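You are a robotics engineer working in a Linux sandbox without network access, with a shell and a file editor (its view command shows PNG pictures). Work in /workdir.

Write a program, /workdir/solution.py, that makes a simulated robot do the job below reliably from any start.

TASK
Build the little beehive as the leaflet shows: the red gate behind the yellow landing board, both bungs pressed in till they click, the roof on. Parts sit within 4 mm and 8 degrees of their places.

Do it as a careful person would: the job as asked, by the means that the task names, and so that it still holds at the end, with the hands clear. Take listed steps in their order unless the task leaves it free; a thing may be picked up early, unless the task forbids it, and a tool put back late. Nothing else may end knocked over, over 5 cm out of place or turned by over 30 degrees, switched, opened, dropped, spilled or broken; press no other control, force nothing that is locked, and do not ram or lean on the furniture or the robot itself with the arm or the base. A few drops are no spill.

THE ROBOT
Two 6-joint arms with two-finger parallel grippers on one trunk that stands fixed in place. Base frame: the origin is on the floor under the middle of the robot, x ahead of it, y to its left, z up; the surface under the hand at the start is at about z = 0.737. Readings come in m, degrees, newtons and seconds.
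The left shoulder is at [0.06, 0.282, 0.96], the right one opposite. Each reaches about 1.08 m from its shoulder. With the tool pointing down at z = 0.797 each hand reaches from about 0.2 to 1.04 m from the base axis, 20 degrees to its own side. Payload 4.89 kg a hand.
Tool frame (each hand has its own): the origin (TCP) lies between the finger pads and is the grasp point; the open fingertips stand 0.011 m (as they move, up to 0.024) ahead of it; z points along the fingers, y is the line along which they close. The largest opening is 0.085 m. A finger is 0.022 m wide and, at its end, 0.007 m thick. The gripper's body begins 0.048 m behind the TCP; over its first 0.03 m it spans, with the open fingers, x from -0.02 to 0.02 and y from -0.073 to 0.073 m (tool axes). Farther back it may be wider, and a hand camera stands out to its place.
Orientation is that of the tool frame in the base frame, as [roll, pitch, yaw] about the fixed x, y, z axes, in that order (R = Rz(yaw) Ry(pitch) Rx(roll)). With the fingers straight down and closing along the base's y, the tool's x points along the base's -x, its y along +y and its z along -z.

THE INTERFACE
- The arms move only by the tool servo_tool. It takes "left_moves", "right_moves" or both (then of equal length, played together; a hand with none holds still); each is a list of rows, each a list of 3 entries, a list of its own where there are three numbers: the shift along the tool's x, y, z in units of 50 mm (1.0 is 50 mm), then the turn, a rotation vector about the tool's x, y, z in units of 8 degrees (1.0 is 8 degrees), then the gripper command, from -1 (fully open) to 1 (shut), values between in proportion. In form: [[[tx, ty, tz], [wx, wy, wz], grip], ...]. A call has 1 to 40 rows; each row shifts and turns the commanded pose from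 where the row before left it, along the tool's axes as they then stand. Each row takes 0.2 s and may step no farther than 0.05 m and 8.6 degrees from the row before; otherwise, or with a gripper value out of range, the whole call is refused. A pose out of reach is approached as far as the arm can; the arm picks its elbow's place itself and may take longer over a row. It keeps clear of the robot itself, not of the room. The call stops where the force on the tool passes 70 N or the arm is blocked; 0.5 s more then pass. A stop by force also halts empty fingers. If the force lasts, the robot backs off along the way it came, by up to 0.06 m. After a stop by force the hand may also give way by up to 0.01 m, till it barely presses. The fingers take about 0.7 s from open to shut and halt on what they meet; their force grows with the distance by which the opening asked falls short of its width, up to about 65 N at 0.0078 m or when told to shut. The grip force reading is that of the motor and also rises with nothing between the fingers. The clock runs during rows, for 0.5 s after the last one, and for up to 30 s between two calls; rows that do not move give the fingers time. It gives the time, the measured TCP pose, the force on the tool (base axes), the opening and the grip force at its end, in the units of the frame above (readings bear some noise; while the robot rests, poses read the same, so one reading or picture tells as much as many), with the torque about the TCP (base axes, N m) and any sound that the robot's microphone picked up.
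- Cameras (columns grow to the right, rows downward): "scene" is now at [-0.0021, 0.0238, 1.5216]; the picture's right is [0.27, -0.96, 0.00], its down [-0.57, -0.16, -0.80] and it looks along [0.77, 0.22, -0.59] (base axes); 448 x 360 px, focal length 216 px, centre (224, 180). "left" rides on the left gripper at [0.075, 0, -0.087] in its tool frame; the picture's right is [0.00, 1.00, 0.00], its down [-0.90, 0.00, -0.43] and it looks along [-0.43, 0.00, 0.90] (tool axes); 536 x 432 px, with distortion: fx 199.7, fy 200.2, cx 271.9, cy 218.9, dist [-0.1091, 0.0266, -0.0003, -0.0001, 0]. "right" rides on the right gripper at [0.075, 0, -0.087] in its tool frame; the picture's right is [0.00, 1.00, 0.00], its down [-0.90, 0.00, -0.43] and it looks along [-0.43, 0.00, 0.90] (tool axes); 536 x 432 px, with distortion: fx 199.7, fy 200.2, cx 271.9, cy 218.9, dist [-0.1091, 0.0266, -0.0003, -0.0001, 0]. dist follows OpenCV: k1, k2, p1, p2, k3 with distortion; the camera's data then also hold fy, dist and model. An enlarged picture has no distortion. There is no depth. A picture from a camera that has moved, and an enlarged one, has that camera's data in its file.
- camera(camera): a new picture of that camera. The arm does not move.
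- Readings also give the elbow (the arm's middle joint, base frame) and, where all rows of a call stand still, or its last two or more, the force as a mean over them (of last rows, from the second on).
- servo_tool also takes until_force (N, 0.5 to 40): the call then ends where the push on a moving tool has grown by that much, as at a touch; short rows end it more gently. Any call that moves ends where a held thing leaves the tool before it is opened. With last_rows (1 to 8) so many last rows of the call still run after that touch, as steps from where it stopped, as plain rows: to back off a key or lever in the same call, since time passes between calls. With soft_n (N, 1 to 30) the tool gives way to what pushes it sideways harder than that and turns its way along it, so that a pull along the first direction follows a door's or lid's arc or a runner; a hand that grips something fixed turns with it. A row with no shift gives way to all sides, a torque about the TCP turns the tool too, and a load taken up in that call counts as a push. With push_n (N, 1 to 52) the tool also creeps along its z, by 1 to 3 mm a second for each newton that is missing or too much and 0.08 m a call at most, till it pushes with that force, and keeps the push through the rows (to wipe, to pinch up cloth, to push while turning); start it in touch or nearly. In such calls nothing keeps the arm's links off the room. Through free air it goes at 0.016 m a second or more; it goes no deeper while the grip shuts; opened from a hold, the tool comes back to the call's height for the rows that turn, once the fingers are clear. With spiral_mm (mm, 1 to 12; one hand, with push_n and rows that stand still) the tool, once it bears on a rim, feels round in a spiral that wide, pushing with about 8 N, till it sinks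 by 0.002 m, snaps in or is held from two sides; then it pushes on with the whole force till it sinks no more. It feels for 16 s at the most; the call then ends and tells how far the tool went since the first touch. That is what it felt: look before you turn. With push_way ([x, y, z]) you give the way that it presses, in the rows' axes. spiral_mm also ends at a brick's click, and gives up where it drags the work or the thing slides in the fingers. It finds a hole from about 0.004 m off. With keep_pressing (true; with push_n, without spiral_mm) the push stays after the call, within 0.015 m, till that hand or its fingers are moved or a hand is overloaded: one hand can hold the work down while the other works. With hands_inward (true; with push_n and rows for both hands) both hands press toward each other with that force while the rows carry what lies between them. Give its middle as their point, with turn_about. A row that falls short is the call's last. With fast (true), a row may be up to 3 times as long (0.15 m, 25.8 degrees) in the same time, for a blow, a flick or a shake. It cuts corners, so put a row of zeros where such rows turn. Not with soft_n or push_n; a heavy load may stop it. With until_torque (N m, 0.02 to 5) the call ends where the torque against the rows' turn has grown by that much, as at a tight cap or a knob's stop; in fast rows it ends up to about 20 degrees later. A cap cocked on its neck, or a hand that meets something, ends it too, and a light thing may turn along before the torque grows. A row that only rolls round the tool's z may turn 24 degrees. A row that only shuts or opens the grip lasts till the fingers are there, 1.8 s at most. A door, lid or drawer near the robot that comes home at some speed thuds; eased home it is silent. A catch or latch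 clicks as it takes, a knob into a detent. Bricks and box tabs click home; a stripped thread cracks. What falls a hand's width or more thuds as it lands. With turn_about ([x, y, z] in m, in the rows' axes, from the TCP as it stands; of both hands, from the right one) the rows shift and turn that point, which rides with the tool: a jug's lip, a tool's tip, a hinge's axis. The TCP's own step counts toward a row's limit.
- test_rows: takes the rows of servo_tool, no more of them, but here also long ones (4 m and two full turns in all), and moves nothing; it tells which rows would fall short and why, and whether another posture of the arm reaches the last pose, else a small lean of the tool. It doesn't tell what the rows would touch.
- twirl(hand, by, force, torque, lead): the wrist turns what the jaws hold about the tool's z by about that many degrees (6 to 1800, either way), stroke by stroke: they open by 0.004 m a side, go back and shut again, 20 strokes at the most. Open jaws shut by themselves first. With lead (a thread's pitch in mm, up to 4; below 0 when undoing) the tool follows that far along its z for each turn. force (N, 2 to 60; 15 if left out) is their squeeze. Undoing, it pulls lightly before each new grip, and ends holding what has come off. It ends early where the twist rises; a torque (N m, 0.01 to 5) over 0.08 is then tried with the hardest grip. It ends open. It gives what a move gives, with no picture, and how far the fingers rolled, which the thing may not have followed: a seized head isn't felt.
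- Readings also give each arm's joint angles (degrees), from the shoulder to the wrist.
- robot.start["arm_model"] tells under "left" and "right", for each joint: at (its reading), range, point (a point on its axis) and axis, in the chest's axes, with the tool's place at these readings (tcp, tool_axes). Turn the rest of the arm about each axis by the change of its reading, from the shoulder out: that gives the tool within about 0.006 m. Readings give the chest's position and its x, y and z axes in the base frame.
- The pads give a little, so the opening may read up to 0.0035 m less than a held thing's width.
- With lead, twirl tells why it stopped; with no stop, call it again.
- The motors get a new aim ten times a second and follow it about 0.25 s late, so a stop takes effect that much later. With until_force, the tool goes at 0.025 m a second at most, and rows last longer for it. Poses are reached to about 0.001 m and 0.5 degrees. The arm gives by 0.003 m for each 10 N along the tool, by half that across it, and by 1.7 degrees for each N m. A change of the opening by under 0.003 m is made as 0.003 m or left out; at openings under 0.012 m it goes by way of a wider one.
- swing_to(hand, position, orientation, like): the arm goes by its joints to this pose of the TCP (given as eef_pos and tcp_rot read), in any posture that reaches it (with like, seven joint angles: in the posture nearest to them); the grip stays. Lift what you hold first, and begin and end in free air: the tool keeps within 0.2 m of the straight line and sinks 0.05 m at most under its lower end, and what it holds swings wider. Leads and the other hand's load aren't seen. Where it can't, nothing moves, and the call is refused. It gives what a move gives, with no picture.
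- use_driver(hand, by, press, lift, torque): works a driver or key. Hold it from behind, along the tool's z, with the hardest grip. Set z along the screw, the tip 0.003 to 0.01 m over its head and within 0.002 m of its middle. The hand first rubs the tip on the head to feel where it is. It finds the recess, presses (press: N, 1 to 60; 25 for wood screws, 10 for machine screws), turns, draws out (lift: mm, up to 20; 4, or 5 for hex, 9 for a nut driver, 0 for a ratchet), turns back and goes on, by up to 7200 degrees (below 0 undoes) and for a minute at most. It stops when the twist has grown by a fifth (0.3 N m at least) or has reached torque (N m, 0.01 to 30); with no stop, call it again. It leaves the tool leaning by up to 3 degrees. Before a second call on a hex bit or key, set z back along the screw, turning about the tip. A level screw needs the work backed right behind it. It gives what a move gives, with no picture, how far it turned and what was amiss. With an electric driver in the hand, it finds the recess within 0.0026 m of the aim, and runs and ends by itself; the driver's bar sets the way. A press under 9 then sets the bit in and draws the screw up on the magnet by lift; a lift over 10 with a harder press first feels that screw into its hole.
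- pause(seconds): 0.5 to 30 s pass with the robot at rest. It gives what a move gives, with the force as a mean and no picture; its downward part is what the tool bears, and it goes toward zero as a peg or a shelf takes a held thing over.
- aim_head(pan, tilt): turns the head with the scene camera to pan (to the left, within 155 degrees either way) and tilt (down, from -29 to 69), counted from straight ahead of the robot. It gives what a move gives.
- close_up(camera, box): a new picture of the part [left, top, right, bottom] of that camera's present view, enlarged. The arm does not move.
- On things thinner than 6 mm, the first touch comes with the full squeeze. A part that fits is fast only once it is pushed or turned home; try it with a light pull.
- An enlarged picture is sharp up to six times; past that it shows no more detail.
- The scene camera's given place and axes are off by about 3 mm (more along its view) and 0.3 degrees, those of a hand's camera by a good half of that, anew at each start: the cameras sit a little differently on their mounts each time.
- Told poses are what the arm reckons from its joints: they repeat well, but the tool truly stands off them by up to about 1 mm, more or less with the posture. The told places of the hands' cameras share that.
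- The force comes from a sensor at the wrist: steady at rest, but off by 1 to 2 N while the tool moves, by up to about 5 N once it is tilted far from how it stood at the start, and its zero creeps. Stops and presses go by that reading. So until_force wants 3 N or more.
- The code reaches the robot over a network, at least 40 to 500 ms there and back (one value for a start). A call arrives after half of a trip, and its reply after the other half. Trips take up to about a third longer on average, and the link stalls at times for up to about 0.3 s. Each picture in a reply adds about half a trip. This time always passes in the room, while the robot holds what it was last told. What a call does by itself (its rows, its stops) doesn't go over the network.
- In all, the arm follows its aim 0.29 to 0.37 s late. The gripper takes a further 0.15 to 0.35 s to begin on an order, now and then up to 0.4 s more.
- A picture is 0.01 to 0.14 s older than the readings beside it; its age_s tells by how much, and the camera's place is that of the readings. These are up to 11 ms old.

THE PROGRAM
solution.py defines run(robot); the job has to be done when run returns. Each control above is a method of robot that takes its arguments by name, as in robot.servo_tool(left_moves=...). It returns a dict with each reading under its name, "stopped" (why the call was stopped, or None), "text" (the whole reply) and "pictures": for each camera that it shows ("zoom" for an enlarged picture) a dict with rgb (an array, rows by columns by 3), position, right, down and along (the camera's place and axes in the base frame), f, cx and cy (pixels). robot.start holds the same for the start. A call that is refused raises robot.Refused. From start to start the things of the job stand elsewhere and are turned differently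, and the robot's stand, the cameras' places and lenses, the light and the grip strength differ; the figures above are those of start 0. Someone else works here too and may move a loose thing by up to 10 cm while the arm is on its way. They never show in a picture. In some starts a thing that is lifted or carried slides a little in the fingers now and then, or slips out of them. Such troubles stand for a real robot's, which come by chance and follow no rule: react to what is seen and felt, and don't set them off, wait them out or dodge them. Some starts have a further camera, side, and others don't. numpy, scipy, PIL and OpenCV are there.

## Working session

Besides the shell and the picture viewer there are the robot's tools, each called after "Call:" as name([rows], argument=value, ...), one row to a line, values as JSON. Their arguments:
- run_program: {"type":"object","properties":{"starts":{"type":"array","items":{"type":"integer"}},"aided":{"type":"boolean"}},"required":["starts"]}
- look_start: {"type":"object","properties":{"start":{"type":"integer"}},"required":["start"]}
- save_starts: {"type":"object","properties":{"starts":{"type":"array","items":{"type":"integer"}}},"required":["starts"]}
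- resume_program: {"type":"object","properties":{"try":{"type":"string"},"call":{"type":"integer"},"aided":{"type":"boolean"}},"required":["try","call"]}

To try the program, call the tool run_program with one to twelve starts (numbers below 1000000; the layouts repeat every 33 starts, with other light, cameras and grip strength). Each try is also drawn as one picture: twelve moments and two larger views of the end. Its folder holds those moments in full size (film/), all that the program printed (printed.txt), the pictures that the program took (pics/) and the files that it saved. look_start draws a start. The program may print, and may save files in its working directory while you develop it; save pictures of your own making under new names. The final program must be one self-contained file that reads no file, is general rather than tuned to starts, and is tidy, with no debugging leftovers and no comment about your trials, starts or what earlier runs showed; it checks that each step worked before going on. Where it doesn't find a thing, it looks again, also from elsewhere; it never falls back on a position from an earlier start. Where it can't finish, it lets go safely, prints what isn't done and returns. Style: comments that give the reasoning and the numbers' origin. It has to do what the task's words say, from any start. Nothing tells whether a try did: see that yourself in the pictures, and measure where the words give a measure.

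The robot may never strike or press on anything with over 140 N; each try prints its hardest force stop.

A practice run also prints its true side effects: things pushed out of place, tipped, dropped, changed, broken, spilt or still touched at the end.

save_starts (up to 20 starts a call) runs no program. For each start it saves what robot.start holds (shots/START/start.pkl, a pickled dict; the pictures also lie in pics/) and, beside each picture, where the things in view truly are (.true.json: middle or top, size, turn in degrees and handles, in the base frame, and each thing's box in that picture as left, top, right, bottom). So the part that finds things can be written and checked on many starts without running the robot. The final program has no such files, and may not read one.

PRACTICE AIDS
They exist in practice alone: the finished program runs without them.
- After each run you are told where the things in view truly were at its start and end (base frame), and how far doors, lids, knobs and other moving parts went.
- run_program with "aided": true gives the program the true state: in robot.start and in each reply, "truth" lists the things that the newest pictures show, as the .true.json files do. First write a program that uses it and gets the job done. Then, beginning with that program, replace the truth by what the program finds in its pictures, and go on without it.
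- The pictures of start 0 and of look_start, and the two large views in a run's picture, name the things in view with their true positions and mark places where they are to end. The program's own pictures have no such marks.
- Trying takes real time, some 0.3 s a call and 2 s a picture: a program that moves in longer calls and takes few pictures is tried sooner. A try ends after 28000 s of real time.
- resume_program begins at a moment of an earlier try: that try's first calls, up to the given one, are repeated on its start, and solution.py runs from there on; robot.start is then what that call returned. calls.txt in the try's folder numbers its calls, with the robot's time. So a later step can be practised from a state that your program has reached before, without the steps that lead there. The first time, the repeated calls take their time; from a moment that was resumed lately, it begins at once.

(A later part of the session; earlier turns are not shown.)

```bash
cd /workdir && cat src/10_geometry.py src/20_parts.py src/25_hand.py
```

```text
import collections
import functools
import heapq
import itertools

import cv2
import numpy as np
from scipy import ndimage
from scipy.spatial import ConvexHull
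from scipy.spatial.transform import Rotation

MM = 0.001
UP = np.array([0.0, 0.0, 1.0])


# ----------------------------------------------------------------------------
# Poses (4 x 4 matrices, metres; angles in degrees unless said otherwise)
# ----------------------------------------------------------------------------

def turn(axis, degrees):
    """A turn about the x, y or z axis."""
    i = "xyz".index(axis)
    j, k = (i + 1) % 3, (i + 2) % 3
    c, s = np.cos(np.radians(degrees)), np.sin(np.radians(degrees))
    T = np.eye(4)
    T[j, j], T[j, k], T[k, j], T[k, k] = c, -s, s, c
    return T


def shift(x=0.0, y=0.0, z=0.0):
    T = np.eye(4)
    T[:3, 3] = x, y, z
    return T


def pose_of(R, p):
    T = np.eye(4)
    T[:3, :3], T[:3, 3] = R, p
    return T


def inverse(T):
    return np.linalg.inv(T)


def apply(T, points):
    return np.asarray(points) @ T[:3, :3].T + T[:3, 3]


def unit(v):
    return v / np.maximum(np.linalg.norm(v, axis=-1, keepdims=True), 1e-12)


def dots(a, b):
    return np.einsum("...i,...i->...", a, b)


def frame_along(z, x=(0.6, 0.8, 0.01)):
    """A rotation matrix with this z axis, and its x axis as near as may be to the one given."""
    z = unit(np.asarray(z, float))
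    y = unit(np.cross(z, x))
    return np.c_[np.cross(y, z), y, z]


def nudge(step, pivot):
    """The motion for a step [shift, rotation vector in radians] about a pivot."""
    R = Rotation.from_rotvec(step[3:]).as_matrix()
    return pose_of(R, pivot + step[:3] - R @ pivot)


def step_between(A, B, pivot):
    """The step about a pivot that takes pose A to pose B."""
    M = B @ inverse(A)
    return np.r_[apply(M, pivot) - pivot, Rotation.from_matrix(M[:3, :3]).as_rotvec()]


def apart(A, B, point=(0, 0, 0)):
    """How far two poses differ: (metres at a point of theirs, degrees)."""
    step = step_between(A, B, apply(A, point))
    return np.linalg.norm(step[:3]), np.degrees(np.linalg.norm(step[3:]))


def line(A, B, metres, degrees=7.0):
    """Poses on the straight way from A (left out) to B, in steps no longer than given."""
    step = step_between(A, B, A[:3, 3])
    far, angle = apart(A, B)
    n = int(max(1, np.ceil(far / metres), np.ceil(angle / degrees)))
    return np.array([nudge(step * (i + 1) / n, A[:3, 3]) @ A for i in range(n)])


def heading(T):
    return np.degrees(np.arctan2(T[1, 0], T[0, 0]))


def spread(across, up, tilt, yaw):
    """Standard deviations of a step, from millimetres and degrees."""
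    return np.r_[across * MM, across * MM, up * MM, np.radians([tilt, tilt, yaw])]


# ----------------------------------------------------------------------------
# Shapes: unions of convex solids, with sampled edges for the cameras and
# boxes for the clearance checks. They are written down in millimetres.
# ----------------------------------------------------------------------------

class Solid:
    """The convex solid between two rings of corners."""

    def __init__(self, ring_a, ring_b, colour, bevel=0.0):
        n = len(ring_a)
        self.corners = np.vstack([ring_a, ring_b]) * MM
        self.colour, self.bevel = colour, bevel * MM
        faces = [[i, (i + 1) % n, n + (i + 1) % n, n + i] for i in range(n)]
        faces += [list(range(n)), list(range(n, 2 * n))]
        planes = []
        for face in faces:
            ring = self.corners[face]
            middle = ring.mean(0)
            normal = unit(np.cross(ring - middle, np.roll(ring, -1, 0) - middle).sum(0))
            normal *= np.sign(normal @ (middle - self.corners.mean(0)))
            planes.append(np.r_[normal, -normal @ middle])
        self.planes = np.array(planes)
        self.edges = []  # (corner, corner, face, face)
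        for i in range(n):
            j = (i + 1) % n
            self.edges += [(i, j, i, n), (n + i, n + j, i, n + 1), (j, n + j, i, j)]

    def holds(self, points):
        return (points @ self.planes[:, :3].T + self.planes[:, 3]).max(-1) < 0


def prism(outline, axis, low, high, colour, bevel=0.0):
    """A convex outline (in the two other axes, in xyz order) drawn out along an axis."""
    outline = np.array(outline, float)
    rings = [np.insert(outline, "xyz".index(axis), level, axis=1) for level in (low, high)]
    return Solid(*rings, colour, bevel)


def box(x, y, z, colour, bevel=0.0):
    outline = [(x[0], y[0]), (x[1], y[0]), (x[1], y[1]), (x[0], y[1])]
    return prism(outline, "z", z[0], z[1], colour, bevel)


def circle(x, y, z, radius, sides):
    a = np.arange(sides) * 2 * np.pi / sides
    return np.c_[x + radius * np.cos(a), y + radius * np.sin(a), np.full(sides, float(z))]


def both(half):
    return -half, half


def block(x, y, z):
    """A clearance box as (pose, half sizes)."""
    ends = np.array([x, y, z], float) * MM
    return shift(*ends.mean(1)), np.abs(ends[:, 1] - ends[:, 0]) / 2


SHARP, SMOOTH, JOINT, RIM = range(4)  # kinds of edge
COLOURS = ("wood", "cedar", "cork", "yellow", "red", "maroon", "green", "pale", "white", "steel", "dark")


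class Shape:
    def __init__(self, solids, blocks, holes=(), with_edges=True):
        """holes are (x, y, z, radius, +1 or -1): round rims in a face that looks up or down."""
        self.solids = solids
        self.block_poses = np.array([b[0] for b in blocks])
        self.block_halves = np.array([b[1] for b in blocks])
        self.corners = np.vstack([s.corners for s in solids])
        self.low, self.high = self.corners.min(0), self.corners.max(0)
        self.middle = (self.low + self.high) / 2
        self.radius = np.linalg.norm(self.corners - self.middle, axis=1).max()
        self.planes = np.vstack([s.planes for s in solids])
        self.first_planes = np.cumsum([0] + [len(s.planes) for s in solids[:-1]])
        if not with_edges:
            return
        table = np.vstack([self._edge_samples(s) for s in solids] + [self._rim_samples(*h) for h in holes])
        self.points, self.tangents, self.normals_a, self.normals_b = np.split(table[:, :12], 4, axis=1)
        self.kinds, self.colours = table[:, 12].astype(int), table[:, 13].astype(int)
        self.bevels, self.lengths = table[:, 14], table[:, 15]

    def _edge_samples(self, solid):
        rows = []
        for i, j, f, g in solid.edges:
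            a, b = solid.corners[i], solid.corners[j]
            na, nb = solid.planes[f, :3], solid.planes[g, :3]
            length = np.linalg.norm(b - a)
            # The errors along one edge go together, so a long edge gets only
            # as many samples as the root of its length.
            count = max(1, int(1.2 * np.sqrt(length / MM) - 0.5))
            kind = SMOOTH if na @ nb > 0.8 else SHARP
            for k in range(count):
                rows.append([*(a + (b - a) * (k + 0.75) / (count + 0.5)), *((b - a) / length), *na, *nb,
                             kind, COLOURS.index(solid.colour), solid.bevel, length / count])
        rows = np.array(rows)
        p, na, nb = rows[:, :3], rows[:, 6:9], rows[:, 9:12]
        cos = dots(na, nb)[:, None]
        on_a, on_b = unit(nb - cos * na), unit(na - cos * nb)  # along each face, past the edge
        keep = np.ones(len(rows), bool)
        for other in self.solids:
            if other is not solid:
                # Where another solid carries a face on, the edge shows only as a change of colour.
                joined = (other.holds(p + 0.2 * MM * on_a - 0.02 * MM * na)
                          | other.holds(p + 0.2 * MM * on_b - 0.02 * MM * nb))
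                rows[joined, 12] = JOINT
                if other.colour == solid.colour:
                    keep &= ~joined
        return rows[keep]

    def _rim_samples(self, x, y, z, radius, facing):
        count = 8 + int(radius)
        ring = circle(x, y, z, radius, count) * MM
        inward = unit(np.array([x, y, z]) * MM - ring)
        rest = [RIM, COLOURS.index(self.solids[0].colour), 0.0, 2 * np.pi * radius * MM / count]
        return np.c_[ring, np.cross(inward, UP), np.tile(facing * UP, (count, 1)), inward, np.tile(rest, (count, 1))]

    def holds(self, points):
        return np.any([solid.holds(points) for solid in self.solids], axis=0)

    def entries(self, eye, points):
        """For each point and solid: after what share of the way from the eye (own frame) the solid is met."""
        at_eye = self.planes[:, :3] @ eye + self.planes[:, 3]
        rate = (points - eye) @ self.planes[:, :3].T
        crossing = -at_eye / np.where(np.abs(rate) < 1e-12, 1e-12, rate)
        enter = np.maximum.reduceat(np.where(rate < 0, crossing, 0.0), self.first_planes, axis=1)
        leave = np.minimum.reduceat(np.where(rate < 0, np.inf, crossing), self.first_planes, axis=1)
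        return np.where(np.maximum(enter, 0) < leave, enter, np.inf)

    def hides(self, eye, points):
        """Which of the points (own frame) lie behind this shape, seen from the eye."""
        hidden = np.zeros(len(points), bool)
        near = np.linalg.norm(np.cross(unit(points - eye), self.middle - eye), axis=1) < self.radius
        if near.any():
            hidden[near] = (self.entries(eye, points[near]) < 1).any(1)
        return hidden

    def rests(self):
        """The turns in which the shape can lie on a level top: one for each large face of its hull."""
        hull = ConvexHull(self.corners)
        a, b, c = self.corners[hull.simplices].transpose(1, 0, 2)
        normals, which = np.unique(hull.equations[:, :3].round(2), axis=0, return_inverse=True)
        areas = np.bincount(which.ravel(), np.linalg.norm(np.cross(b - a, c - a), axis=1))
        return np.array([frame_along(-n).T for n in normals[areas > 0.2 * areas.max()]])


# ----------------------------------------------------------------------------
# The kit. Sizes in millimetres, measured from close-ups of the parts. Every
# part has its axes as in the finished hive: x along it (the feeder at +x),
# the landing board toward -y, z up.
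# ----------------------------------------------------------------------------

SIGNS = (-1, 1)
FRAME_NOTCHES = (-87, -56, -25, 6, 37)
EXCLUDER_NOTCH, FEEDER_NOTCH = 57.8, 81.2
GATE_X = -40
BUNG_X = 75
FLOOR_TOP, POST_TOP, PIN_TOP = 18, 133, 142
CROWN_TOP = 7.8


def floor_shape():
    solids = [box(both(128), both(75), (3.8, FLOOR_TOP), "cedar"), box(both(118), both(65), (0, 3.8), "cedar"),
              box((GATE_X - 45, GATE_X + 45), (-105, -75), (8, FLOOR_TOP), "yellow", 1.5)]
    blocks = [block(both(128), both(75), (0, FLOOR_TOP)), block((GATE_X - 45, GATE_X + 45), (-105, -75), (8, FLOOR_TOP))]
    for i, j in itertools.product(SIGNS, SIGNS):
        # A post is a core and three lips, which leave a groove for each of two walls.
        for x, y in (((106, 128), (53, 75)), ((100, 106), (66.5, 75)),
                     ((100, 108.5), (47, 55.5)), ((119.5, 128), (47, 53))):
            solids.append(box(i * np.array(x), j * np.array(y), (FLOOR_TOP, POST_TOP), "cedar"))
        pin = i * 117, j * 64
        solids.append(Solid(circle(*pin, POST_TOP, 3.1, 8), circle(*pin, PIN_TOP, 2, 8), "wood"))
        blocks += [block((i * 100, i * 128), (j * 47, j * 75), (FLOOR_TOP, POST_TOP)),
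                   block((pin[0] - 3, pin[0] + 3), (pin[1] - 3, pin[1] + 3), (POST_TOP, PIN_TOP))]
    return Shape(solids, blocks)


def eased(half, top):
    """A board's outline with its two lower corners cut off."""
    return [(-half + 2, 0), (half - 2, 0), (half, 5), (half, top), (-half, top), (-half, 5)]


def end_wall_shape():
    return Shape([prism(eased(52, 115), "x", -5, 5, "pale")], [block(both(5), both(52), (0, 115))])


def long_wall_shape(numbered):
    solids = [prism(eased(105, 102), "y", -5, 5, "pale")]
    blocks = [block(both(105), both(5), (0, 102))]
    notches = [(x, 8.7) for x in FRAME_NOTCHES] + [(EXCLUDER_NOTCH, 3.7), (FEEDER_NOTCH, 8.7)]
    starts, ends = [-105] + [x + half for x, half in notches], [x - half for x, half in notches] + [105]
    for a, b in zip(starts, ends):
        right = [(b, 115)] if b == 105 else [(b, 112), (b - 3, 115)]
        left = [(a, 115)] if a == -105 else [(a + 3, 115), (a, 112)]
        solids.append(prism([(a, 102), (b, 102)] + right + left, "y", -5, 5, "pale"))
        blocks.append(block((a, b), both(5), (102, 115)))
    if numbered:  # the two rails that the gate runs in
        for i in SIGNS:
            solids += [box((GATE_X + i * 22.5, GATE_X + i * 28), (-10.1, -5), (17, 60), "steel", 0.5),
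                       box((GATE_X + i * 18, GATE_X + i * 28), (-13.1, -10.1), (17, 60), "steel", 0.5)]
            blocks.append(block((GATE_X + i * 18, GATE_X + i * 28), (-13.1, -5), (17, 60)))
    return Shape(solids, blocks)


def gate_shape():
    return Shape([prism(eased(22, 90), "y", -2, 2, "red"), box(both(6), (-19.7, -2), (71.5, 89), "red", 2.0)],
                 [block(both(22), both(2), (0, 90)), block(both(6), (-20, -2), (71, 89))])


def frame_shape():
    """Hanging parts have their origin in their top face."""
    bars = [(both(8), both(65.5), (-12, 0)), (both(5), both(43), (-98, -92.5))]
    bars += [(both(8), (j * 43, j * 54.5), (-98, -12)) for j in SIGNS]
    comb = both(1.5), both(43), (-92.5, -12)
    return Shape([box(*bar, "wood", 0.5) for bar in bars] + [box(*comb, "yellow")], [block(*sizes) for sizes in (*bars, comb)])


def excluder_shape():
    return Shape([box(both(3), both(65.5), (-12, 0), "white", 0.5), box(both(1.5), both(54), (-110, -12), "white", 0.5)],
                 [block(both(3), both(65.5), (-12, 0)), block(both(1.5), both(54), (-110, -12))])


def feeder_shape():
    rim = [(16.9, -44.7), (16.9, 44.7), (14.6, 47), (-14.6, 47)]
    solids = [prism(rim + [(-x, -y) for x, y in rim], "z", -8, 0, "green"), box(both(16.9), both(47), (-98.5, -8), "green", 4)]
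    for j in SIGNS:
        solids += [box(both(8), (j * 47, j * 65.5), (-12, 0), "green", 0.5),
                   box(both(8), (j * 47, j * 54.5), (-31.6, -12), "green", 0.5)]
    return Shape(solids, [block(both(17), both(47), (-98, 0)), block(both(8), both(65.5), (-12, 0)),
                          block(both(8), both(54.5), (-32, -12))])


def crown_shape():
    holes = [(i * 117, j * 64, 3.8) for i in SIGNS for j in SIGNS] + [(i * BUNG_X, 0, 11.3) for i in SIGNS]
    return Shape([box(both(128), both(75), (0, CROWN_TOP), "wood"), box(both(35), both(7), (CROWN_TOP, 24), "cedar", 1.5)],
                 [block(both(128), both(75), (0, CROWN_TOP)), block(both(35), both(7), (CROWN_TOP, 24))],
                 [(x, y, z, radius, facing) for x, y, radius in holes for z, facing in ((CROWN_TOP, 1), (0, -1))])


def bung_shape():
    return Shape([Solid(circle(0, 0, 7.8, 15.85, 24), circle(0, 0, 20, 15.85, 24), "cork"),
                  Solid(circle(0, 0, 0, 9.8, 12), circle(0, 0, 7.8, 11, 12), "cork")],
                 [(turn("z", a) @ shift(z=10 * MM), np.array([14.8, 6.2, 10]) * MM) for a in (0, 45, 90, 135)])


def roof_shape():
    solids = [prism([(-82, 0), (82, 0), (82, 36.5), (0, 63.4), (-82, 36.5)], "x", -134.7, 134.7, "white"),
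              box(both(143), both(8), (66, 83), "white", 1.5)]
    blocks = [block(both(135), both(82), (0, 37)), block(both(143), both(8), (66, 83))]
    for j in SIGNS:
        solids.append(prism([(0, 63.4), (j * 93, 33), (j * 94, 37.3), (0, 68.2)], "x", -143, 143, "maroon"))
        blocks.append((shift(0, j * 45 * MM, 46 * MM) @ turn("x", -j * 18), np.array([143, 50, 7]) * MM))
    return Shape(solids, blocks)


def wall_rack_shape():
    solids = [box(both(125), both(57), (0, 8), "wood", 1.0)]
    solids += [box(both(125), (y - 3, y + 3), (8, 24), "wood", 1.0) for y in (-53.5, -36.5, -8.5, 8.5, 36.5, 53.5)]
    return Shape(solids, [block(both(125), both(57), (0, 24))])


RACK_NOTCHES = (-102, -68, -34, 0, 34, 66, 106)  # five frames, the excluder, the feeder


def frame_rack_shape():
    solids = [box((-124, 136), both(66), (0, 8), "wood", 0.5)]
    blocks = [block((-124, 136), both(66), (0, 8))]
    halves = [9.3] * 5 + [4.5, 9.3]
    starts = [-124] + [x + half for x, half in zip(RACK_NOTCHES, halves)]
    ends = [x - half for x, half in zip(RACK_NOTCHES, halves)] + [136]
    for j in SIGNS:
        y = j * 56, j * 66
        solids.append(box((-124, 136), y, (92, 114), "wood"))
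        solids += [box(x, y, (114, 122), "wood") for x in zip(starts, ends)]
        solids += [box(x, y, (8, 92), "wood", 0.5) for x in ((-124, -112), (124, 136))]
        blocks += [block((-124, 136), y, (92, 122)), block((-124, -112), y, (8, 92)), block((124, 136), y, (8, 92))]
    return Shape(solids, blocks)


def stand_shape():
    solids = [box(both(30), both(25), (0, 5), "wood", 0.5), box(both(30), both(8), (5, 8), "wood", 0.5)]
    solids += [box(both(30), (j * 2.5, j * 8), (8, 36), "wood", 0.5) for j in SIGNS]
    return Shape(solids, [block(both(30), both(25), (0, 5)), block(both(30), both(8), (5, 36))])


def leaflet_shape():
    """An A3 card that leans back by 30 degrees on a foot."""
    card = prism([(0, 0), (2, 0), (157, 262), (155, 262)], "x", -211, 211, "white")
    return Shape([card], [(shift(0, 81 * MM, 131 * MM) @ turn("x", -30.6), np.array([216, 10, 160]) * MM),
                          block(both(216), (0, 170), (0, 5))])


def place(x=0.0, y=0.0, z=0.0, yaw=0.0):
    return shift(x * MM, y * MM, z * MM) @ turn("z", yaw)


# ----------------------------------------------------------------------------
# The hand, in the tool frame
# ----------------------------------------------------------------------------

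WIDEST = 85 * MM


def tip_reach(opening):
    """How far the fingertips stand ahead of the TCP: they swing on 57 mm links, from 24 mm shut to 11 mm open."""
    link = 57 * MM
    return 24 * MM - 0.93 * (link - np.sqrt(link ** 2 - (opening / 2 - 5 * MM) ** 2))


@functools.lru_cache(maxsize=None)
def hand_shape(millimetres):
    """The hand at an opening. A pad is 7 mm thick; from 5 mm behind its tip a 6 mm backing lies on it."""
    gap, tip = millimetres / 2, tip_reach(millimetres * MM) / MM
    pads = [(both(11), (j * gap, j * (gap + 7)), (tip - 38, tip)) for j in SIGNS]
    rest = [(both(20), both(min(75, gap + 60)), (-100, -48)),
            (both(37), both(37), (-145, -98)),  # the body
            ((66, 98), both(15), (-112, -78)), ((37, 70), both(6), (-122, -98)),  # the camera and its bracket
            ((-55, -30), both(18), (-116, -80))]  # a box on the far side
    for j in SIGNS:
        rest += [(both(7.5), (j * (gap + 7), j * (gap + 11.5)), (tip - 8, tip - 5)),
                 (both(7.5), (j * (gap + 7), j * (gap + 13)), (tip - 38, tip - 8)),
                 (both(14), (j * gap, j * (gap + 31)), (tip - 50, tip - 38)),
                 (both(20), (j * gap * 0.75, j * min(75, gap + 46)), (-48, tip - 50))]
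    # The camera looks out of its own housing, so that must not hide anything from it.
    solids = [box(*sizes, "dark") for sizes in pads + rest[:2] + rest[4:]]
    return Shape(solids, [block(*sizes) for sizes in pads + rest], with_edges=False)


def fingertips_shape(opening):
    """The pads' tips, by which a hand's camera learns how it sits on its mount."""
    gap, tip = opening / MM / 2, tip_reach(opening) / MM
    half = [(11, tip - 37.5), (11, tip - 4), (9.8, tip - 1.2), (7, tip)]
    outline = half + [(-x, z) for x, z in half[::-1]]
    solids = [prism(outline, "y", j * gap, j * (gap + 7), "dark") for j in SIGNS]
    return Shape(solids, [block(both(11), both(gap + 7), (tip - 37.5, tip))])
```

```bash
cd /workdir && cat src/30_vision.py
```

```text
# ----------------------------------------------------------------------------
# Seeing: the shapes' edges are laid over the pictures and fitted to them
# ----------------------------------------------------------------------------

class Thing:
    """A rigid thing in the room, as far as it is known."""

    def __init__(self, name, shape, pose=None):
        self.name, self.shape, self.pose = name, shape, pose
        self.carrier = None  # the rack, hive or arm that it moves with

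    @property
    def middle(self):
        return apply(self.pose, self.shape.middle)

    @property
    def corners(self):
        return apply(self.pose, self.shape.corners)


def ramp(x, zero, one):
    return np.clip((x - zero) / (one - zero), 0, 1)


def likeness(rgb, colour):
    """0 to 1: how well pixels suit a material.

    Log ratios of the channels do not change with brightness, and the ramps
    leave room for about 0.1 of colour cast.
    """
    level = np.log(rgb.astype(np.float32) + 6)
    r, b = level[..., 0] - level[..., 1], level[..., 2] - level[..., 1]
    if colour in ("wood", "cork"):
        return ramp(r, 0.0, 0.1) * ramp(r, 0.85, 0.65) * ramp(r - b, 0.15, 0.3)
    if colour == "cedar":
        return ramp(r, 0.1, 0.22) * ramp(r + b, 0.65, 0.45)
    if colour == "yellow":
        return ramp(r, -0.1, 0.0) * ramp(r + b, -0.35, -0.55)
    if colour in ("red", "maroon"):
        return ramp(r, 0.35, 0.55) * ramp(r + 1.5 * b, 0.15, 0.35)
    if colour == "green":
        return ramp(r, -0.15, -0.35) * ramp(b, -0.15, -0.35)
    if colour == "pale":
        return ramp(r, 0.1, 0.0) * ramp(r, -0.65, -0.45) * ramp(b, -0.4, -0.22)
    if colour in ("white", "steel"):
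        return ramp(np.hypot(r, b), 0.5, 0.3)
    return ramp(level[..., 1], 5.2, 4.8)


class View:
    """One picture without distortion, with its camera's pose (x right, y down, z along)."""

    def __init__(self, picture, pose, doubt, robot_parts=()):
        """Views that share the object `doubt` (the spread of their pose) are corrected together."""
        self.rgb = np.ascontiguousarray(picture["rgb"]).astype(np.float32)
        self.height, self.width = self.rgb.shape[:2]
        self.f = picture["f"]
        self.centre = np.array([picture["cx"], picture["cy"]]) - 0.5  # OpenCV counts from a pixel's middle
        self.pose, self.told, self.doubt, self.robot_parts = pose, pose, doubt, list(robot_parts)
        # The root evens out the contrast of edges in light and in shade.
        self.tones = cv2.GaussianBlur(np.sqrt(self.rgb + 4), (0, 0), 0.7)
        self.maps = {}

    @property
    def eye(self):
        return self.pose[:3, 3]

    def tints(self):
        level = np.log(cv2.GaussianBlur(self.rgb, (0, 0), 1) + 6)
        return np.ascontiguousarray(level[..., ::2] - level[..., 1:2])

    def colour_map(self, colour):
        if colour not in self.maps:
            self.maps[colour] = likeness(self.rgb, colour)
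        return self.maps[colour]

    def project(self, points):
        """Pixels and depths of points."""
        local = (points - self.eye) @ self.pose[:3, :3]
        depth = np.maximum(local[..., 2], 1e-4)
        return local[..., :2] / depth[..., None] * self.f + self.centre, depth

    def on_level(self, pixels, z):
        """Where the pixels' rays meet a height."""
        flat = (np.asarray(pixels, float) - self.centre) / self.f
        rays = np.concatenate([flat, np.ones_like(flat[..., :1])], -1) @ self.pose[:3, :3].T
        return self.eye + rays * ((z - self.eye[2]) / np.minimum(rays[..., 2:], -1e-3))

    def inside(self, pixels, border):
        return ((pixels > border) & (pixels < np.array([self.width, self.height]) - 1 - border)).all(-1)


def sample(image, pixels):
    pixels = pixels.astype(np.float32)
    return cv2.remap(image, pixels[..., 0], pixels[..., 1], cv2.INTER_LINEAR, borderMode=cv2.BORDER_REPLICATE)


class Outline:
    """The samples of a thing's edges that one view should show."""

    STEP = 0.5  # pixels between the probes across an edge

    def __init__(self, thing, view, others=()):
        shape, R = thing.shape, thing.pose[:3, :3]
        eye = apply(inverse(thing.pose), view.eye)
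        to_eye = unit(eye - shape.points)
        face_a, face_b = dots(shape.normals_a, to_eye), dots(shape.normals_b, to_eye)
        border = (face_a > 0) != (face_b > 0)
        crease = np.minimum(face_a, face_b) > 0.12  # a face seen flatter than this merges with the border
        wanted = np.choose(shape.kinds, [border | crease, border, np.maximum(face_a, face_b) > 0.12, face_a > 0.3])
        index = np.flatnonzero(wanted)
        index = index[view.inside(view.project(apply(thing.pose, shape.points[index]))[0], 4)]
        outward = unit(shape.normals_a + shape.normals_b)
        lifted = shape.points + 0.3 * MM * (to_eye + outward * (shape.kinds != JOINT)[:, None])
        index = index[~shape.hides(eye, lifted[index])]
        for other in [*others, *view.robot_parts]:
            if other is not thing and other.pose is not None and len(index):
                back = inverse(other.pose)
                index = index[~other.shape.hides(apply(back, view.eye), apply(back @ thing.pose, lifted[index]))]
        kinds, outward, tangents = shape.kinds[index], outward[index], shape.tangents[index]
        sideways = unit(np.cross(tangents, to_eye[index]))
        away = np.where((kinds == RIM)[:, None], shape.normals_b[index], outward)
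        sideways *= np.where(dots(sideways, away) < 0, -1, 1)[:, None]
        # A rounded edge shows where the line of sight grazes the rounding.
        bevels = np.where(kinds == SHARP, shape.bevels[index], 0.0)[:, None]
        grazed = np.where(border[index, None], sideways, outward)
        points = shape.points[index] + bevels * (grazed - np.sqrt(2) * outward)

        self.thing, self.view, self.index = thing, view, index
        self.border = (border[index] & (kinds != JOINT)) | (kinds == RIM)
        self.colours, self.lengths = shape.colours[index], shape.lengths[index]
        self.weights = np.where(self.border, 1.0, np.where(bevels[:, 0] > 0, 0.1, 0.5))
        self.points = apply(thing.pose, points)
        self.pixels, depth = view.project(self.points)
        # The picture of an edge is the plane through the eye and the edge.
        plane = sideways @ R.T
        across = (plane @ view.pose[:3, :3])[:, :2]
        self.normals = unit(across)
        self.scale = view.f / depth / np.maximum(np.linalg.norm(across, axis=1), 1e-6)  # pixels a metre
        self.plane = plane

    def __len__(self):
        return len(self.index)

    def rates(self, pivot):
        """Metres that each sample moves across its edge for a step about the pivot."""
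        return np.c_[self.plane, np.cross(self.points - pivot, self.plane)]

    def probe(self, reach):
        """Edge strength (0 to 1) and raw slope at offsets across each edge, out to `reach` pixels."""
        count = int(reach / self.STEP) + 6
        offsets = np.arange(-count, count + 1) * self.STEP
        grid = self.pixels[:, None] + offsets[None, :, None] * self.normals[:, None]
        along = 1.5 * (self.normals[:, ::-1] * [1, -1])[:, None]
        left, middle, right = (sample(self.view.tones, grid + k * along) for k in (-1, 0, 1))
        slope = np.linalg.norm(np.gradient((left + middle + right) / 3, self.STEP, axis=1), axis=2)
        aslant = np.linalg.norm(right - left, axis=2) / 3  # large where an edge runs another way
        clean = np.maximum(slope - 1.5 * aslant, 0)
        strength = clean ** 2 / (clean ** 2 + 0.3 ** 2)  # grain gives slopes of about 0.1
        within = sample(self.view.rgb, grid - 2.0 * self.normals[:, None])
        for colour in np.unique(self.colours[self.border]):
            rows = self.border & (self.colours == colour)
            least = 0.5 if COLOURS[colour] == "green" else 0.15  # the glossy feeder mirrors the room along its borders
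            strength[rows] *= least + (1 - least) * likeness(within[rows], COLOURS[colour])
        return offsets, strength * self.view.inside(grid, 1), slope

    def match(self, tolerance):
        """For each sample: metres to the likeliest edge near it, and the trust in that (0 to 1)."""
        width = np.maximum(tolerance * self.scale, 0.7)[:, None]
        offsets, strength, slope = self.probe(min(3 * width.max(), 40))
        before, here, after = slope[:, :-2], slope[:, 1:-1], slope[:, 2:]
        peak = (here > before) & (here >= after)
        # Sharpening leaves a faint echo on both sides of a strong edge.
        peak &= here > 0.4 * ndimage.maximum_filter1d(slope, 13, axis=1)[:, 1:-1]
        place = offsets[1:-1] + self.STEP * 0.5 * (before - after) / np.minimum(before - 2 * here + after, -1e-6)
        trust = np.where(peak, strength[:, 1:-1] * np.exp(-0.5 * np.minimum((place / width) ** 2, 50)), 0)
        rows, best = np.arange(len(self)), trust.argmax(1)
        trust = trust[rows, best]
        return np.where(trust > 0, place[rows, best], 0) / self.scale, trust


def outlines(things, views, others):
    found = (Outline(thing, view, [*things, *(o for o in others if o not in things)])
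             for thing in things for view in views)
    return [outline for outline in found if len(outline)]


def agreement(things, views, others, tolerance=0.7 * MM):
    """(share of the things' visible borders that the pictures bear out, length of these borders)."""
    seen = total = 0.0
    for outline in outlines(things, views, others):
        lengths = outline.lengths * outline.border
        seen += lengths @ ramp(outline.match(tolerance)[1], 0.1, 0.4)
        total += lengths.sum()
    return seen / max(total, 1e-9), total


def move_things(things, motion):
    for thing in things:
        thing.pose = motion @ thing.pose


def put(things, pose):
    """Move things as one body so that the first has this pose."""
    move_things(things, pose @ inverse(things[0].pose))


def align(things, views, others, doubt, rng):
    """Shift things as one body to where their edges suit the pictures best.

    This is a random search that narrows down, so that it is not caught by the
    nearest of several parallel edges as a plain fit would be.
    """
    found = outlines(things, views, others)
    if not found:
        return
    pivot = things[0].middle
    rates = np.vstack([o.rates(pivot) for o in found]) * doubt
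    weights = np.concatenate([o.weights for o in found])
    reach = 2.5 * np.percentile(np.linalg.norm(rates, axis=1), 90) + MM
    cells = np.linspace(-reach, reach, 161)
    cell = cells[1] - cells[0]
    table = []
    for o in found:
        offsets, strength, _ = o.probe(min(reach * o.scale.max(), 120))
        strength = ndimage.maximum_filter1d(strength, 1 + int(cell * np.median(o.scale) / o.STEP), axis=1)
        columns = np.rint((cells * o.scale[:, None] - offsets[0]) / o.STEP).astype(int)
        table.append(np.take_along_axis(strength, np.clip(columns, 0, len(offsets) - 1), axis=1))
    table = np.vstack(table)
    rows = rng.permutation(len(table))[:500]
    table, rates, weights = table[rows], rates[rows] / cell, weights[rows] / weights[rows].sum()
    steps = np.vstack([np.zeros(6), rng.normal(size=(1500, 6))])
    for width in (0.3, 0.2, 0.13, 0.08, 0.05, 0.03):
        blur = max(width * 32, 0.4 * MM / cell)  # 32 cells are one standard deviation
        kernel = -0.5 * (np.arange(-int(3 * blur), int(3 * blur) + 1) / blur) ** 2
        soft = np.exp(ndimage.grey_dilation(np.log(table + 1e-3), structure=kernel[None]))
        soft[:, [0, -1]] = 0
        columns = np.clip(np.rint(steps @ rates.T + 80).astype(int), 0, 160)
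        scores = soft[np.arange(len(soft)), columns] @ weights - 0.003 * (steps ** 2).sum(1)
        best = steps[np.argsort(-scores)[:40]]
        steps = np.vstack([best, np.repeat(best, 20, 0) + width * rng.normal(size=(800, 6))])
    move_things(things, nudge(best[0] * doubt, pivot))


def align_view(view, things, others, millimetres, rng):
    """Shift a view, rather than the things, to where they suit it best."""
    before = things[0].pose
    align(things, [view], others, spread(millimetres, millimetres, 0.01, 0.01), rng)
    move_things([*things, view], before @ inverse(things[0].pose))


def refine(bodies, views, others, tolerances=(1.5, 1.0, 0.6, 0.4, 0.3), expected=None, fixed_views=False):
    """Least-squares fit of bodies, each (things, spread), and of the views' own poses.

    The spreads hold each body near its `expected` pose (by default the present
    one). Tolerances are in millimetres. Returns the covariance of the bodies' steps.
    """
    rigs = list({id(v.doubt): [w for w in views if w.doubt is v.doubt] for v in views}.values())
    groups = [things for things, _ in bodies] + rigs
    doubts = np.concatenate([doubt for _, doubt in bodies] + [rig[0].doubt * (1e-3 if fixed_views else 1) for rig in rigs])
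    priors = list(expected or [things[0].pose for things, _ in bodies])
    priors += [rig[0].pose if fixed_views else rig[0].told for rig in rigs]
    everything = list(dict.fromkeys([*others, *(t for things, _ in bodies for t in things)]))
    for tolerance in tolerances:
        pivots = [things[0].middle for things, _ in bodies] + [rig[0].eye.copy() for rig in rigs]
        normal = np.diag(doubts ** -2.0)
        pull = np.concatenate([step_between(g[0].pose, prior, pivot)
                               for g, prior, pivot in zip(groups, priors, pivots)]) / doubts ** 2
        for (i, (things, _)), (j, rig) in itertools.product(enumerate(bodies), enumerate(rigs, len(bodies))):
            slots = np.r_[6 * i:6 * i + 6, 6 * j:6 * j + 6]
            for o in outlines(things, rig, everything):
                miss, trust = o.match(tolerance * MM)
                # An edge is found to about 0.4 pixels, and the shapes are right to about 0.2 mm.
                weights = trust * o.weights / ((0.4 / o.scale) ** 2 + (0.2 * MM) ** 2)
                rates = np.c_[o.rates(pivots[i]), -o.rates(pivots[j])]
                normal[np.ix_(slots, slots)] += rates.T @ (rates * weights[:, None])
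                pull[slots] += rates.T @ (weights * miss)
        steps = np.linalg.solve(normal, pull).reshape(-1, 6)
        for group, step, pivot in zip(groups, steps, pivots):
            move_things(group, nudge(step, pivot))
    return np.linalg.inv(normal)[:6 * len(bodies), :6 * len(bodies)]
```

```bash
cd /workdir && cat src/35_search.py
```

```text
# ----------------------------------------------------------------------------
# Searching: things are found anywhere on the table by their colours and edges
# ----------------------------------------------------------------------------

class Table:
    CELL = 5 * MM

    def __init__(self, view, height):
        """The top is made up of the large patches of the colour that is commonest in front of the robot."""
        self.height = height
        x, y = np.meshgrid(np.arange(0.2, 1.5, self.CELL), np.arange(-0.9, 1.1, self.CELL))
        pixels = view.project(np.stack([x, y, np.full_like(x, height)], -1))[0]
        tint = sample(view.tints, pixels)
        ahead = tint[(np.abs(x - 0.75) < 0.25) & (np.abs(y - 0.1) < 0.5)]
        likes = np.linalg.norm(ahead[::37, None] - ahead[::11], axis=2) < 0.05
        same = (np.linalg.norm(tint - ahead[::37][likes.sum(1).argmax()], axis=2) < 0.17) & view.inside(pixels, 0)
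        labels = ndimage.label(ndimage.binary_opening(same, iterations=4))[0]
        areas = np.bincount(labels.ravel(), labels.ravel() > 0)
        top = areas[labels] >= 0.1 * areas.max()
        middle, size, yaw = cv2.minAreaRect(np.float32(np.c_[x[top], y[top]] / MM))
        self.thing = Thing("table", Shape([box(both(size[0] / 2), both(size[1] / 2), (-30, 0), "dark")],
                                          [block(both(size[0] / 2 + 5), both(size[1] / 2 + 5), (-90, 0))]),
                           shift(z=height) @ place(*middle, 0, yaw))

    def margins(self, points):
        """How far points lie inside the top's edges."""
        return (self.thing.shape.high - np.abs(apply(inverse(self.thing.pose), points)))[..., :2].min(-1)

    def scatter(self, count, rng):
        return apply(self.thing.pose, rng.uniform(-1, 1, (count, 3)) * self.thing.shape.high)


class Evidence:
    """Maps of one view for the search: where each colour is, and where edges run in each direction."""

    WAYS = 12
    UNKNOWN = 0.35  # the worth of a pixel that something else explains, or that is out of view

    def __init__(self, view, others, table=None):
        self.view, self.others, self.maps = view, others, {}
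        bare = self._cover(table.thing, "dark") if table else np.zeros(view.rgb.shape[:2], bool)
        if bare.any():  # a greyish top would pass for a white part
            tints = view.tints[bare]
            likes = np.linalg.norm(tints[::len(tints) // 200 + 1, None] - tints[::len(tints) // 2000 + 1], axis=2) < 0.04
            bare &= np.linalg.norm(view.tints - tints[::len(tints) // 200 + 1][likes.sum(1).argmax()], axis=2) < 0.06
        self.taken = {colour: bare.copy() for colour in COLOURS}
        for thing in [*others, *view.robot_parts]:
            motley = thing.name == "leaflet" or thing in view.robot_parts
            for own in {solid.colour for solid in thing.shape.solids}:
                explained = self._cover(thing, own) & (motley or view.colour_map(own) > 0.3)
                for colour in COLOURS:
                    if (colour, own) != ("yellow", "wood"):  # a comb would pass for wood, but not wood for a comb
                        self.taken[colour] |= explained

    def _cover(self, thing, colour):
        mask = np.zeros(self.view.rgb.shape[:2], np.uint8)
        for solid in thing.shape.solids:
            pixels, depth = self.view.project(apply(thing.pose, solid.corners))
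            if solid.colour == colour and depth.min() > 5 * MM:
                cv2.fillConvexPoly(mask, cv2.convexHull(np.rint(pixels).astype(np.int32)), 1)
        return cv2.dilate(mask, np.ones((3, 3))) > 0

    def edges(self):
        dy, dx = np.gradient(self.view.tones, axis=(0, 1))
        xx, xy, yy = (cv2.GaussianBlur(dots(a, b), (0, 0), 0.7) for a, b in ((dx, dx), (dx, dy), (dy, dy)))
        maps = []
        for angle in np.arange(self.WAYS) * np.pi / self.WAYS:
            c, s = np.float32([np.cos(angle), np.sin(angle)])
            lengthwise = c * c * xx + 2 * c * s * xy + s * s * yy
            clean = np.maximum(xx + yy - 10 * lengthwise, 0)  # nothing is left of edges over 18 degrees off
            maps.append(clean / (clean + 0.35 ** 2))
        for o in outlines(self.others, [self.view], ()):  # the edges of known things speak for nothing else
            runs = o.normals[:, ::-1] * [-1, 1]
            ways = np.rint(np.arctan2(runs[:, 1], runs[:, 0]) * self.WAYS / np.pi).astype(int)
            halves = runs * (o.lengths * o.scale / 2)[:, None]
            for a, b, way in zip(np.int32(o.pixels - halves).tolist(), np.int32(o.pixels + halves).tolist(), ways):
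                for near in (way - 1, way, way + 1):
                    cv2.line(maps[near % self.WAYS], a, b, 0.2, 4)
        return maps

    def layers(self, blur):
        """(colour maps, edge maps, pixels in a cell), blurred by so many pixels and with a border."""
        cell = max(1, int(blur / 1.5))
        size = (self.view.width // cell, self.view.height // cell)
        reach = np.ones((1 + 2 * int(0.8 * blur),) * 2)

        def soften(image, width, border):
            small = cv2.resize(image[:size[1] * cell, :size[0] * cell], size, interpolation=cv2.INTER_AREA)
            return np.pad(cv2.GaussianBlur(small, (0, 0), width / cell), 1, constant_values=border)

        if blur not in self.maps:
            self.maps[blur] = (
                np.array([soften(np.where(taken, self.UNKNOWN, self.view.colour_map(colour)), 0.7 * blur, self.UNKNOWN)
                          for colour, taken in self.taken.items()]),
                np.array([soften(cv2.dilate(edges, reach), 0.6 * blur, self.UNKNOWN) for edges in self.edges]), cell)
        return self.maps[blur]


class Looks:
    """What things that stand together show from each direction: points on their faces and on their edges."""

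    COUNT = 64
    _turns = np.arange(300) * np.pi * (3 - np.sqrt(5))  # the golden angle spreads directions evenly
    _heights = np.linspace(-0.997, 0.997, 300)
    DIRECTIONS = np.c_[np.sqrt(1 - _heights ** 2) * np.cos(_turns), np.sqrt(1 - _heights ** 2) * np.sin(_turns), _heights]

    def __init__(self, things, rng):
        back = inverse(things[0].pose)
        self.things = [Thing(t.name, t.shape, back @ t.pose) for t in things]
        corners = np.vstack([t.corners for t in self.things])
        self.corners = corners[ConvexHull(corners).vertices]
        self.middle = (corners.min(0) + corners.max(0)) / 2
        self.radius = np.linalg.norm(corners - self.middle, axis=1).max()
        self.rng = rng
        # Per direction and sample: a face point, its colour, an edge point, and a point 1 mm along that edge.
        self.samples = np.full((len(self.DIRECTIONS), self.COUNT, 10), np.nan, np.float32)
        self.breadths = np.zeros(len(self.DIRECTIONS))

    def heights(self, turns):
        """For each turn: how far the middle is then above the lowest corner."""
        return -(turns[:, 2] @ (self.corners - self.middle).T).min(1)

    def _learn(self, direction):
        eye = self.middle + 0.8 * self.DIRECTIONS[direction]
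        view = View({"rgb": np.zeros((32, 32, 3)), "f": 10, "cx": 16, "cy": 16},
                    pose_of(frame_along(self.middle - eye), eye), None)
        faces, colours = face_points(self.things, eye, (), self.rng)
        found = outlines(self.things, [view], ())
        points = np.vstack([o.points for o in found])
        ahead = points + MM * np.vstack([o.thing.shape.tangents[o.index] @ o.thing.pose[:3, :3].T for o in found])
        shares = np.cumsum(np.concatenate([o.weights * np.sqrt(o.lengths) for o in found]))
        picks = np.searchsorted(shares, (np.arange(self.COUNT) + 0.5) / self.COUNT * shares[-1])
        self.samples[direction] = np.c_[np.resize(np.c_[faces, colours], (self.COUNT, 4)), points[picks], ahead[picks]]
        self.breadths[direction] = ConvexHull(self.corners @ view.pose[:3, :2]).volume / self.radius ** 2

    def scores(self, turns, middles, evidence, tolerance):
        """For each guess: how well one view suits it. Seen edge on, a board suits any line, so that counts less."""
        view = evidence.view
        to_eye = np.einsum("ni,nij->nj", view.eye - middles, turns)
        directions = (to_eye @ self.DIRECTIONS.T).argmax(1)
        for direction in np.unique(directions):
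            if np.isnan(self.samples[direction, 0, 0]):
                self._learn(direction)
        blur = tolerance * view.f / np.median(np.linalg.norm(to_eye, axis=1))
        colours, edges, cell = evidence.layers(1.5 ** round(np.log(np.clip(blur, 1, 25)) / np.log(1.5)))
        axes = np.float32(turns.transpose(0, 2, 1) @ view.pose[:3, :3])
        origins = np.float32((middles - turns @ self.middle - view.eye) @ view.pose[:3, :3])[:, None]

        def project(points):
            local = points @ axes + origins
            return local[..., :2] / np.maximum(local[..., 2:], 0.01) * np.float32(view.f)

        def read(maps, layer, pixels):
            column, row = (np.clip((pixels[..., i] + (view.centre[i] + 0.5)) / cell + 1, 0, maps.shape[2 - i] - 1).astype(int)
                           for i in (0, 1))
            return maps[layer.astype(int) % len(maps), row, column].mean(1)

        samples = self.samples[directions]
        on_edges = project(samples[..., 4:7])
        run = project(samples[..., 7:]) - on_edges
        ways = np.rint(np.arctan2(run[..., 1], run[..., 0]) * evidence.WAYS / np.pi)
        return (read(colours, samples[..., 3], project(samples[..., :3])) * (0.1 + 0.9 * read(edges, ways, on_edges))
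                * np.minimum(self.breadths[directions], 1) ** 0.5)


def face_points(things, eye, others, rng, rays=900):
    """Points that the eye sees of the things' faces, with the numbers of their colours."""
    corners = np.vstack([t.corners for t in things])
    middle = (corners.min(0) + corners.max(0)) / 2
    axes = frame_along(middle - eye)
    local = (corners - eye) @ axes
    flat = local[:, :2] / np.maximum(local[:, 2:], 0.03)
    aims = eye + np.c_[rng.uniform(flat.min(0), flat.max(0), (rays, 2)), np.ones(rays)] @ axes.T
    entries = np.hstack([t.shape.entries(apply(inverse(t.pose), eye), apply(inverse(t.pose), aims)) for t in things])
    colours = np.array([COLOURS.index(solid.colour) for t in things for solid in t.shape.solids])[entries.argmin(1)]
    seen = np.isfinite(entries.min(1))
    points = eye + (aims - eye) * np.where(seen, entries.min(1), 1)[:, None]
    for other in others:
        if other not in things:
            back = inverse(other.pose)
            seen &= ~other.shape.hides(apply(back, eye), apply(back, points))
    return points[seen], colours[seen]


def colour_share(things, views, others):
    """The share of the things' visible faces that has their colour in the pictures."""
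    suits = []
    for view in views:
        points, colours = face_points(things, view.eye, [*others, *view.robot_parts], np.random.default_rng(0))
        pixels = view.project(points)[0]
        for colour in np.unique(colours):
            column, row = np.rint(pixels[(colours == colour) & view.inside(pixels, 0)]).astype(int).T
            suits += list(likeness(view.rgb[row, column], COLOURS[colour]))
    return np.mean(suits) if suits else 0.0


def grounds(points, things, table):
    """For each point, the height of the highest thing there."""
    feet = points * [1, 1, 0] + UP * table.height
    eye = feet.mean(0) + 100 * UP  # so high that its rays are plumb
    shares = [thing.shape.entries(apply(inverse(thing.pose), eye), apply(inverse(thing.pose), feet)).min(1) for thing in things]
    return table.height + 100 * (1 - np.min(shares, axis=0, initial=1))


def first_guesses(things, looks, evidence, table, rng, fallen, near):
    """Random turns and middles: most of them where colours are unexplained, or under the place of a fall."""
    perched = fallen and len(evidence) > 1  # it takes two views to tell that a thing lies on top of another
    middles = table.scatter(1000000 if perched else 200000, rng)
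    if near is not None:
        middles = middles[np.argsort(np.linalg.norm(middles - near, axis=1))[:len(middles) // 10]]  # some 18 cm round it
    if perched:
        middles[:, 2] += rng.uniform(0, 0.2, len(middles))
    else:
        middles[:, 2] += 15 * MM if fallen else looks.middle[2] - looks.corners[:, 2].min()
    wanted = {solid.colour for thing in things for solid in thing.shape.solids}
    promise = np.ones(len(middles))
    for each in evidence:
        colour = np.max([each.view.colour_map(c) * ~each.taken[c] for c in wanted], axis=0)
        pixels, depth = each.view.project(middles)
        seen = each.view.inside(pixels, 0)
        if seen.any():
            width = 1 + 2 * int(0.25 * looks.radius * each.view.f / np.median(depth[seen]))
            shares = cv2.blur(colour, (width, width))[tuple(pixels[seen, ::-1].astype(int).T)]
            promise[seen] *= 1 + (10 if perched else 1e4) * shares ** 2
    middles = middles[rng.choice(len(middles), 18000 if perched else 8100, p=promise / promise.sum())]
    if perched:
        below = (things[0].middle + rng.normal(0, 30 * MM, (9000, 3))) * [1, 1, 0]
        middles = np.vstack([middles, below + UP * (table.height + rng.uniform(0, 0.25, (9000, 1)))])
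    count = len(middles)
    turns = Rotation.from_rotvec(rng.uniform(0, 2 * np.pi, (count, 1)) * UP).as_matrix()
    if fallen:
        turns = turns @ rng.choice(things[0].shape.rests, count)
        turns[::2] = Rotation.from_quat(rng.normal(size=(count // 2, 4))).as_matrix()  # it may lean on something
        turns[::3] = Rotation.from_rotvec(rng.normal(0, 0.4, (count // 3, 3))).as_matrix() @ things[0].pose[:3, :3]
    if perched:  # what is in the air is let down on whatever lies under its middle
        resting = grounds(middles, evidence[0].others, table) + looks.heights(turns)
        middles[:, 2] = np.minimum(middles[:, 2], resting + looks.radius * rng.uniform(-1, 1, count).clip(0))
    return turns, middles


def guesses(things, views, others, table, rng, fallen, near):
    """The likeliest poses of things that stand on the table as one body, or lie any way up if fallen.

    Thousands of random guesses are scored; the best breed nearby ones, while
    the maps that they are scored on get sharper.
    """
    looks = Looks(things, rng)
    evidence = [Evidence(view, others, table) for view in views]
    turns, middles = first_guesses(things, looks, evidence, table, rng, fallen, near)
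    tilting = np.array([fallen, fallen, 1.0])
    for tolerance in np.geomspace(min(0.12 * looks.radius, 12 * MM), 1.5 * MM, 8 if fallen else 6):
        resting = table.height + looks.heights(turns)
        middles[:, 2] = np.maximum(middles[:, 2], resting) if fallen and len(views) > 1 else resting
        scores = sum(looks.scores(turns, middles, each, tolerance) for each in evidence) * (table.margins(middles) > 0)
        order = np.argsort(-scores)[:3000]
        turns, middles = turns[order], middles[order]
        # One guess is kept for each neighbourhood, so that a wrong favourite cannot crowd out the rest.
        marks = np.c_[middles, turns.reshape(-1, 9) * looks.radius / 2]
        kept, left = [], np.arange(len(marks))
        while len(left) and len(kept) < 100:
            kept.append(left[0])
            left = left[np.linalg.norm(marks[left] - marks[left[0]], axis=1) > max(2.5 * tolerance, 10 * MM)]
        best = [pose_of(R, p - R @ looks.middle) for R, p in zip(turns[kept], middles[kept])]
        parents = np.repeat(kept, np.linspace(60, 15, len(kept)).astype(int))
        steps = rng.normal(size=(len(parents), 6)) * 1.3 * tolerance * (np.diff(parents, prepend=-1) == 0)[:, None]
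        turns = Rotation.from_rotvec(steps[:, 3:] * tilting * 1.5 / looks.radius).as_matrix() @ turns[parents]
        middles = middles[parents] + steps[:, :3]
    return best


def intrusion(thing, others):
    """The share of a thing's edges that lies inside other things."""
    shape = thing.shape
    points = apply(thing.pose, shape.points - MM * unit(shape.normals_a + shape.normals_b))
    return np.any([other.shape.holds(apply(inverse(other.pose), points)) for other in others], axis=0).mean()


# quality: from 0 to 1, how well edges and colours suit; weight: the same, grown by how much there is to see
Fit = collections.namedtuple("Fit", "quality weight pose")


def best_of(things, poses, views, others, doubt, rng):
    """Fit things from each of some first guesses, and return the best fit."""
    fits = []
    for pose in poses:
        put(things, pose)
        align(things, views, others, doubt, rng)
        refine([(things, doubt)], views, others, (2.0, 1.2, 0.8), fixed_views=True)
        share, length = agreement(things, views, others)
        quality = share * ramp(length, 0, 1.5 * things[0].shape.radius) * colour_share(things, views, others)
        quality *= ramp(intrusion(things[0], set(others) - set(things)), 0.5, 0.2)
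        fits.append(Fit(quality, quality ** 2 * length, things[0].pose))
    note('search', things[0].name, [(round(float(f.quality), 2), round(float(f.weight), 2)) for f in fits])  #D
    return max(fits, key=lambda fit: fit.weight)


def twins(shape, pose):
    """The other poses in which a board would fill nearly the same space: turned over, and turned round if it is square."""
    turns = [turn(axis, 180) for axis in "xyz"]
    _, width, height = shape.high - shape.low
    if abs(width - height) < 15 * MM:
        turns += [turn("x", 90), turn("x", -90)]
    return [pose @ shift(z=shape.middle[2]) @ T @ shift(z=-shape.middle[2]) for T in turns]


def search(things, views, others, table, rng, fallen=False, near=None):
    """The best fit of things that stand on the table, or that have fallen."""
    doubt = spread(3, 3, 4, 4) if fallen else spread(3, 0.05, 0.02, 2)
    fit = best_of(things, guesses(things, views, others, table, rng, fallen, near)[:6], views, others, doubt, rng)
    return best_of(things, [fit.pose, *twins(things[0].shape, fit.pose)], views, others, doubt, rng) if fallen else fit


def search_in_hand(part, tool, views, others, rng):
    """The like for a part that has slid or swung between the pads of a tool."""
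    looks = Looks([part], rng)
    slides = np.arange(-24, 25, 3) * MM
    poses = np.array([tool @ shift(x, 0, z) for x in slides for z in slides])[:, None] @ np.array(
        [turn("y", angle) @ inverse(tool) @ part.pose for angle in range(-60, 61, 3)])
    poses = poses.reshape(-1, 4, 4)
    scores = sum(looks.scores(poses[:, :3, :3], poses[:, :3] @ np.r_[looks.middle, 1], Evidence(view, others), 2.5 * MM)
                 for view in views)
    return best_of([part], poses[np.argsort(-scores)[[0, 3, 10, 30]]], views, others, spread(2, 2, 2, 2), rng)
```

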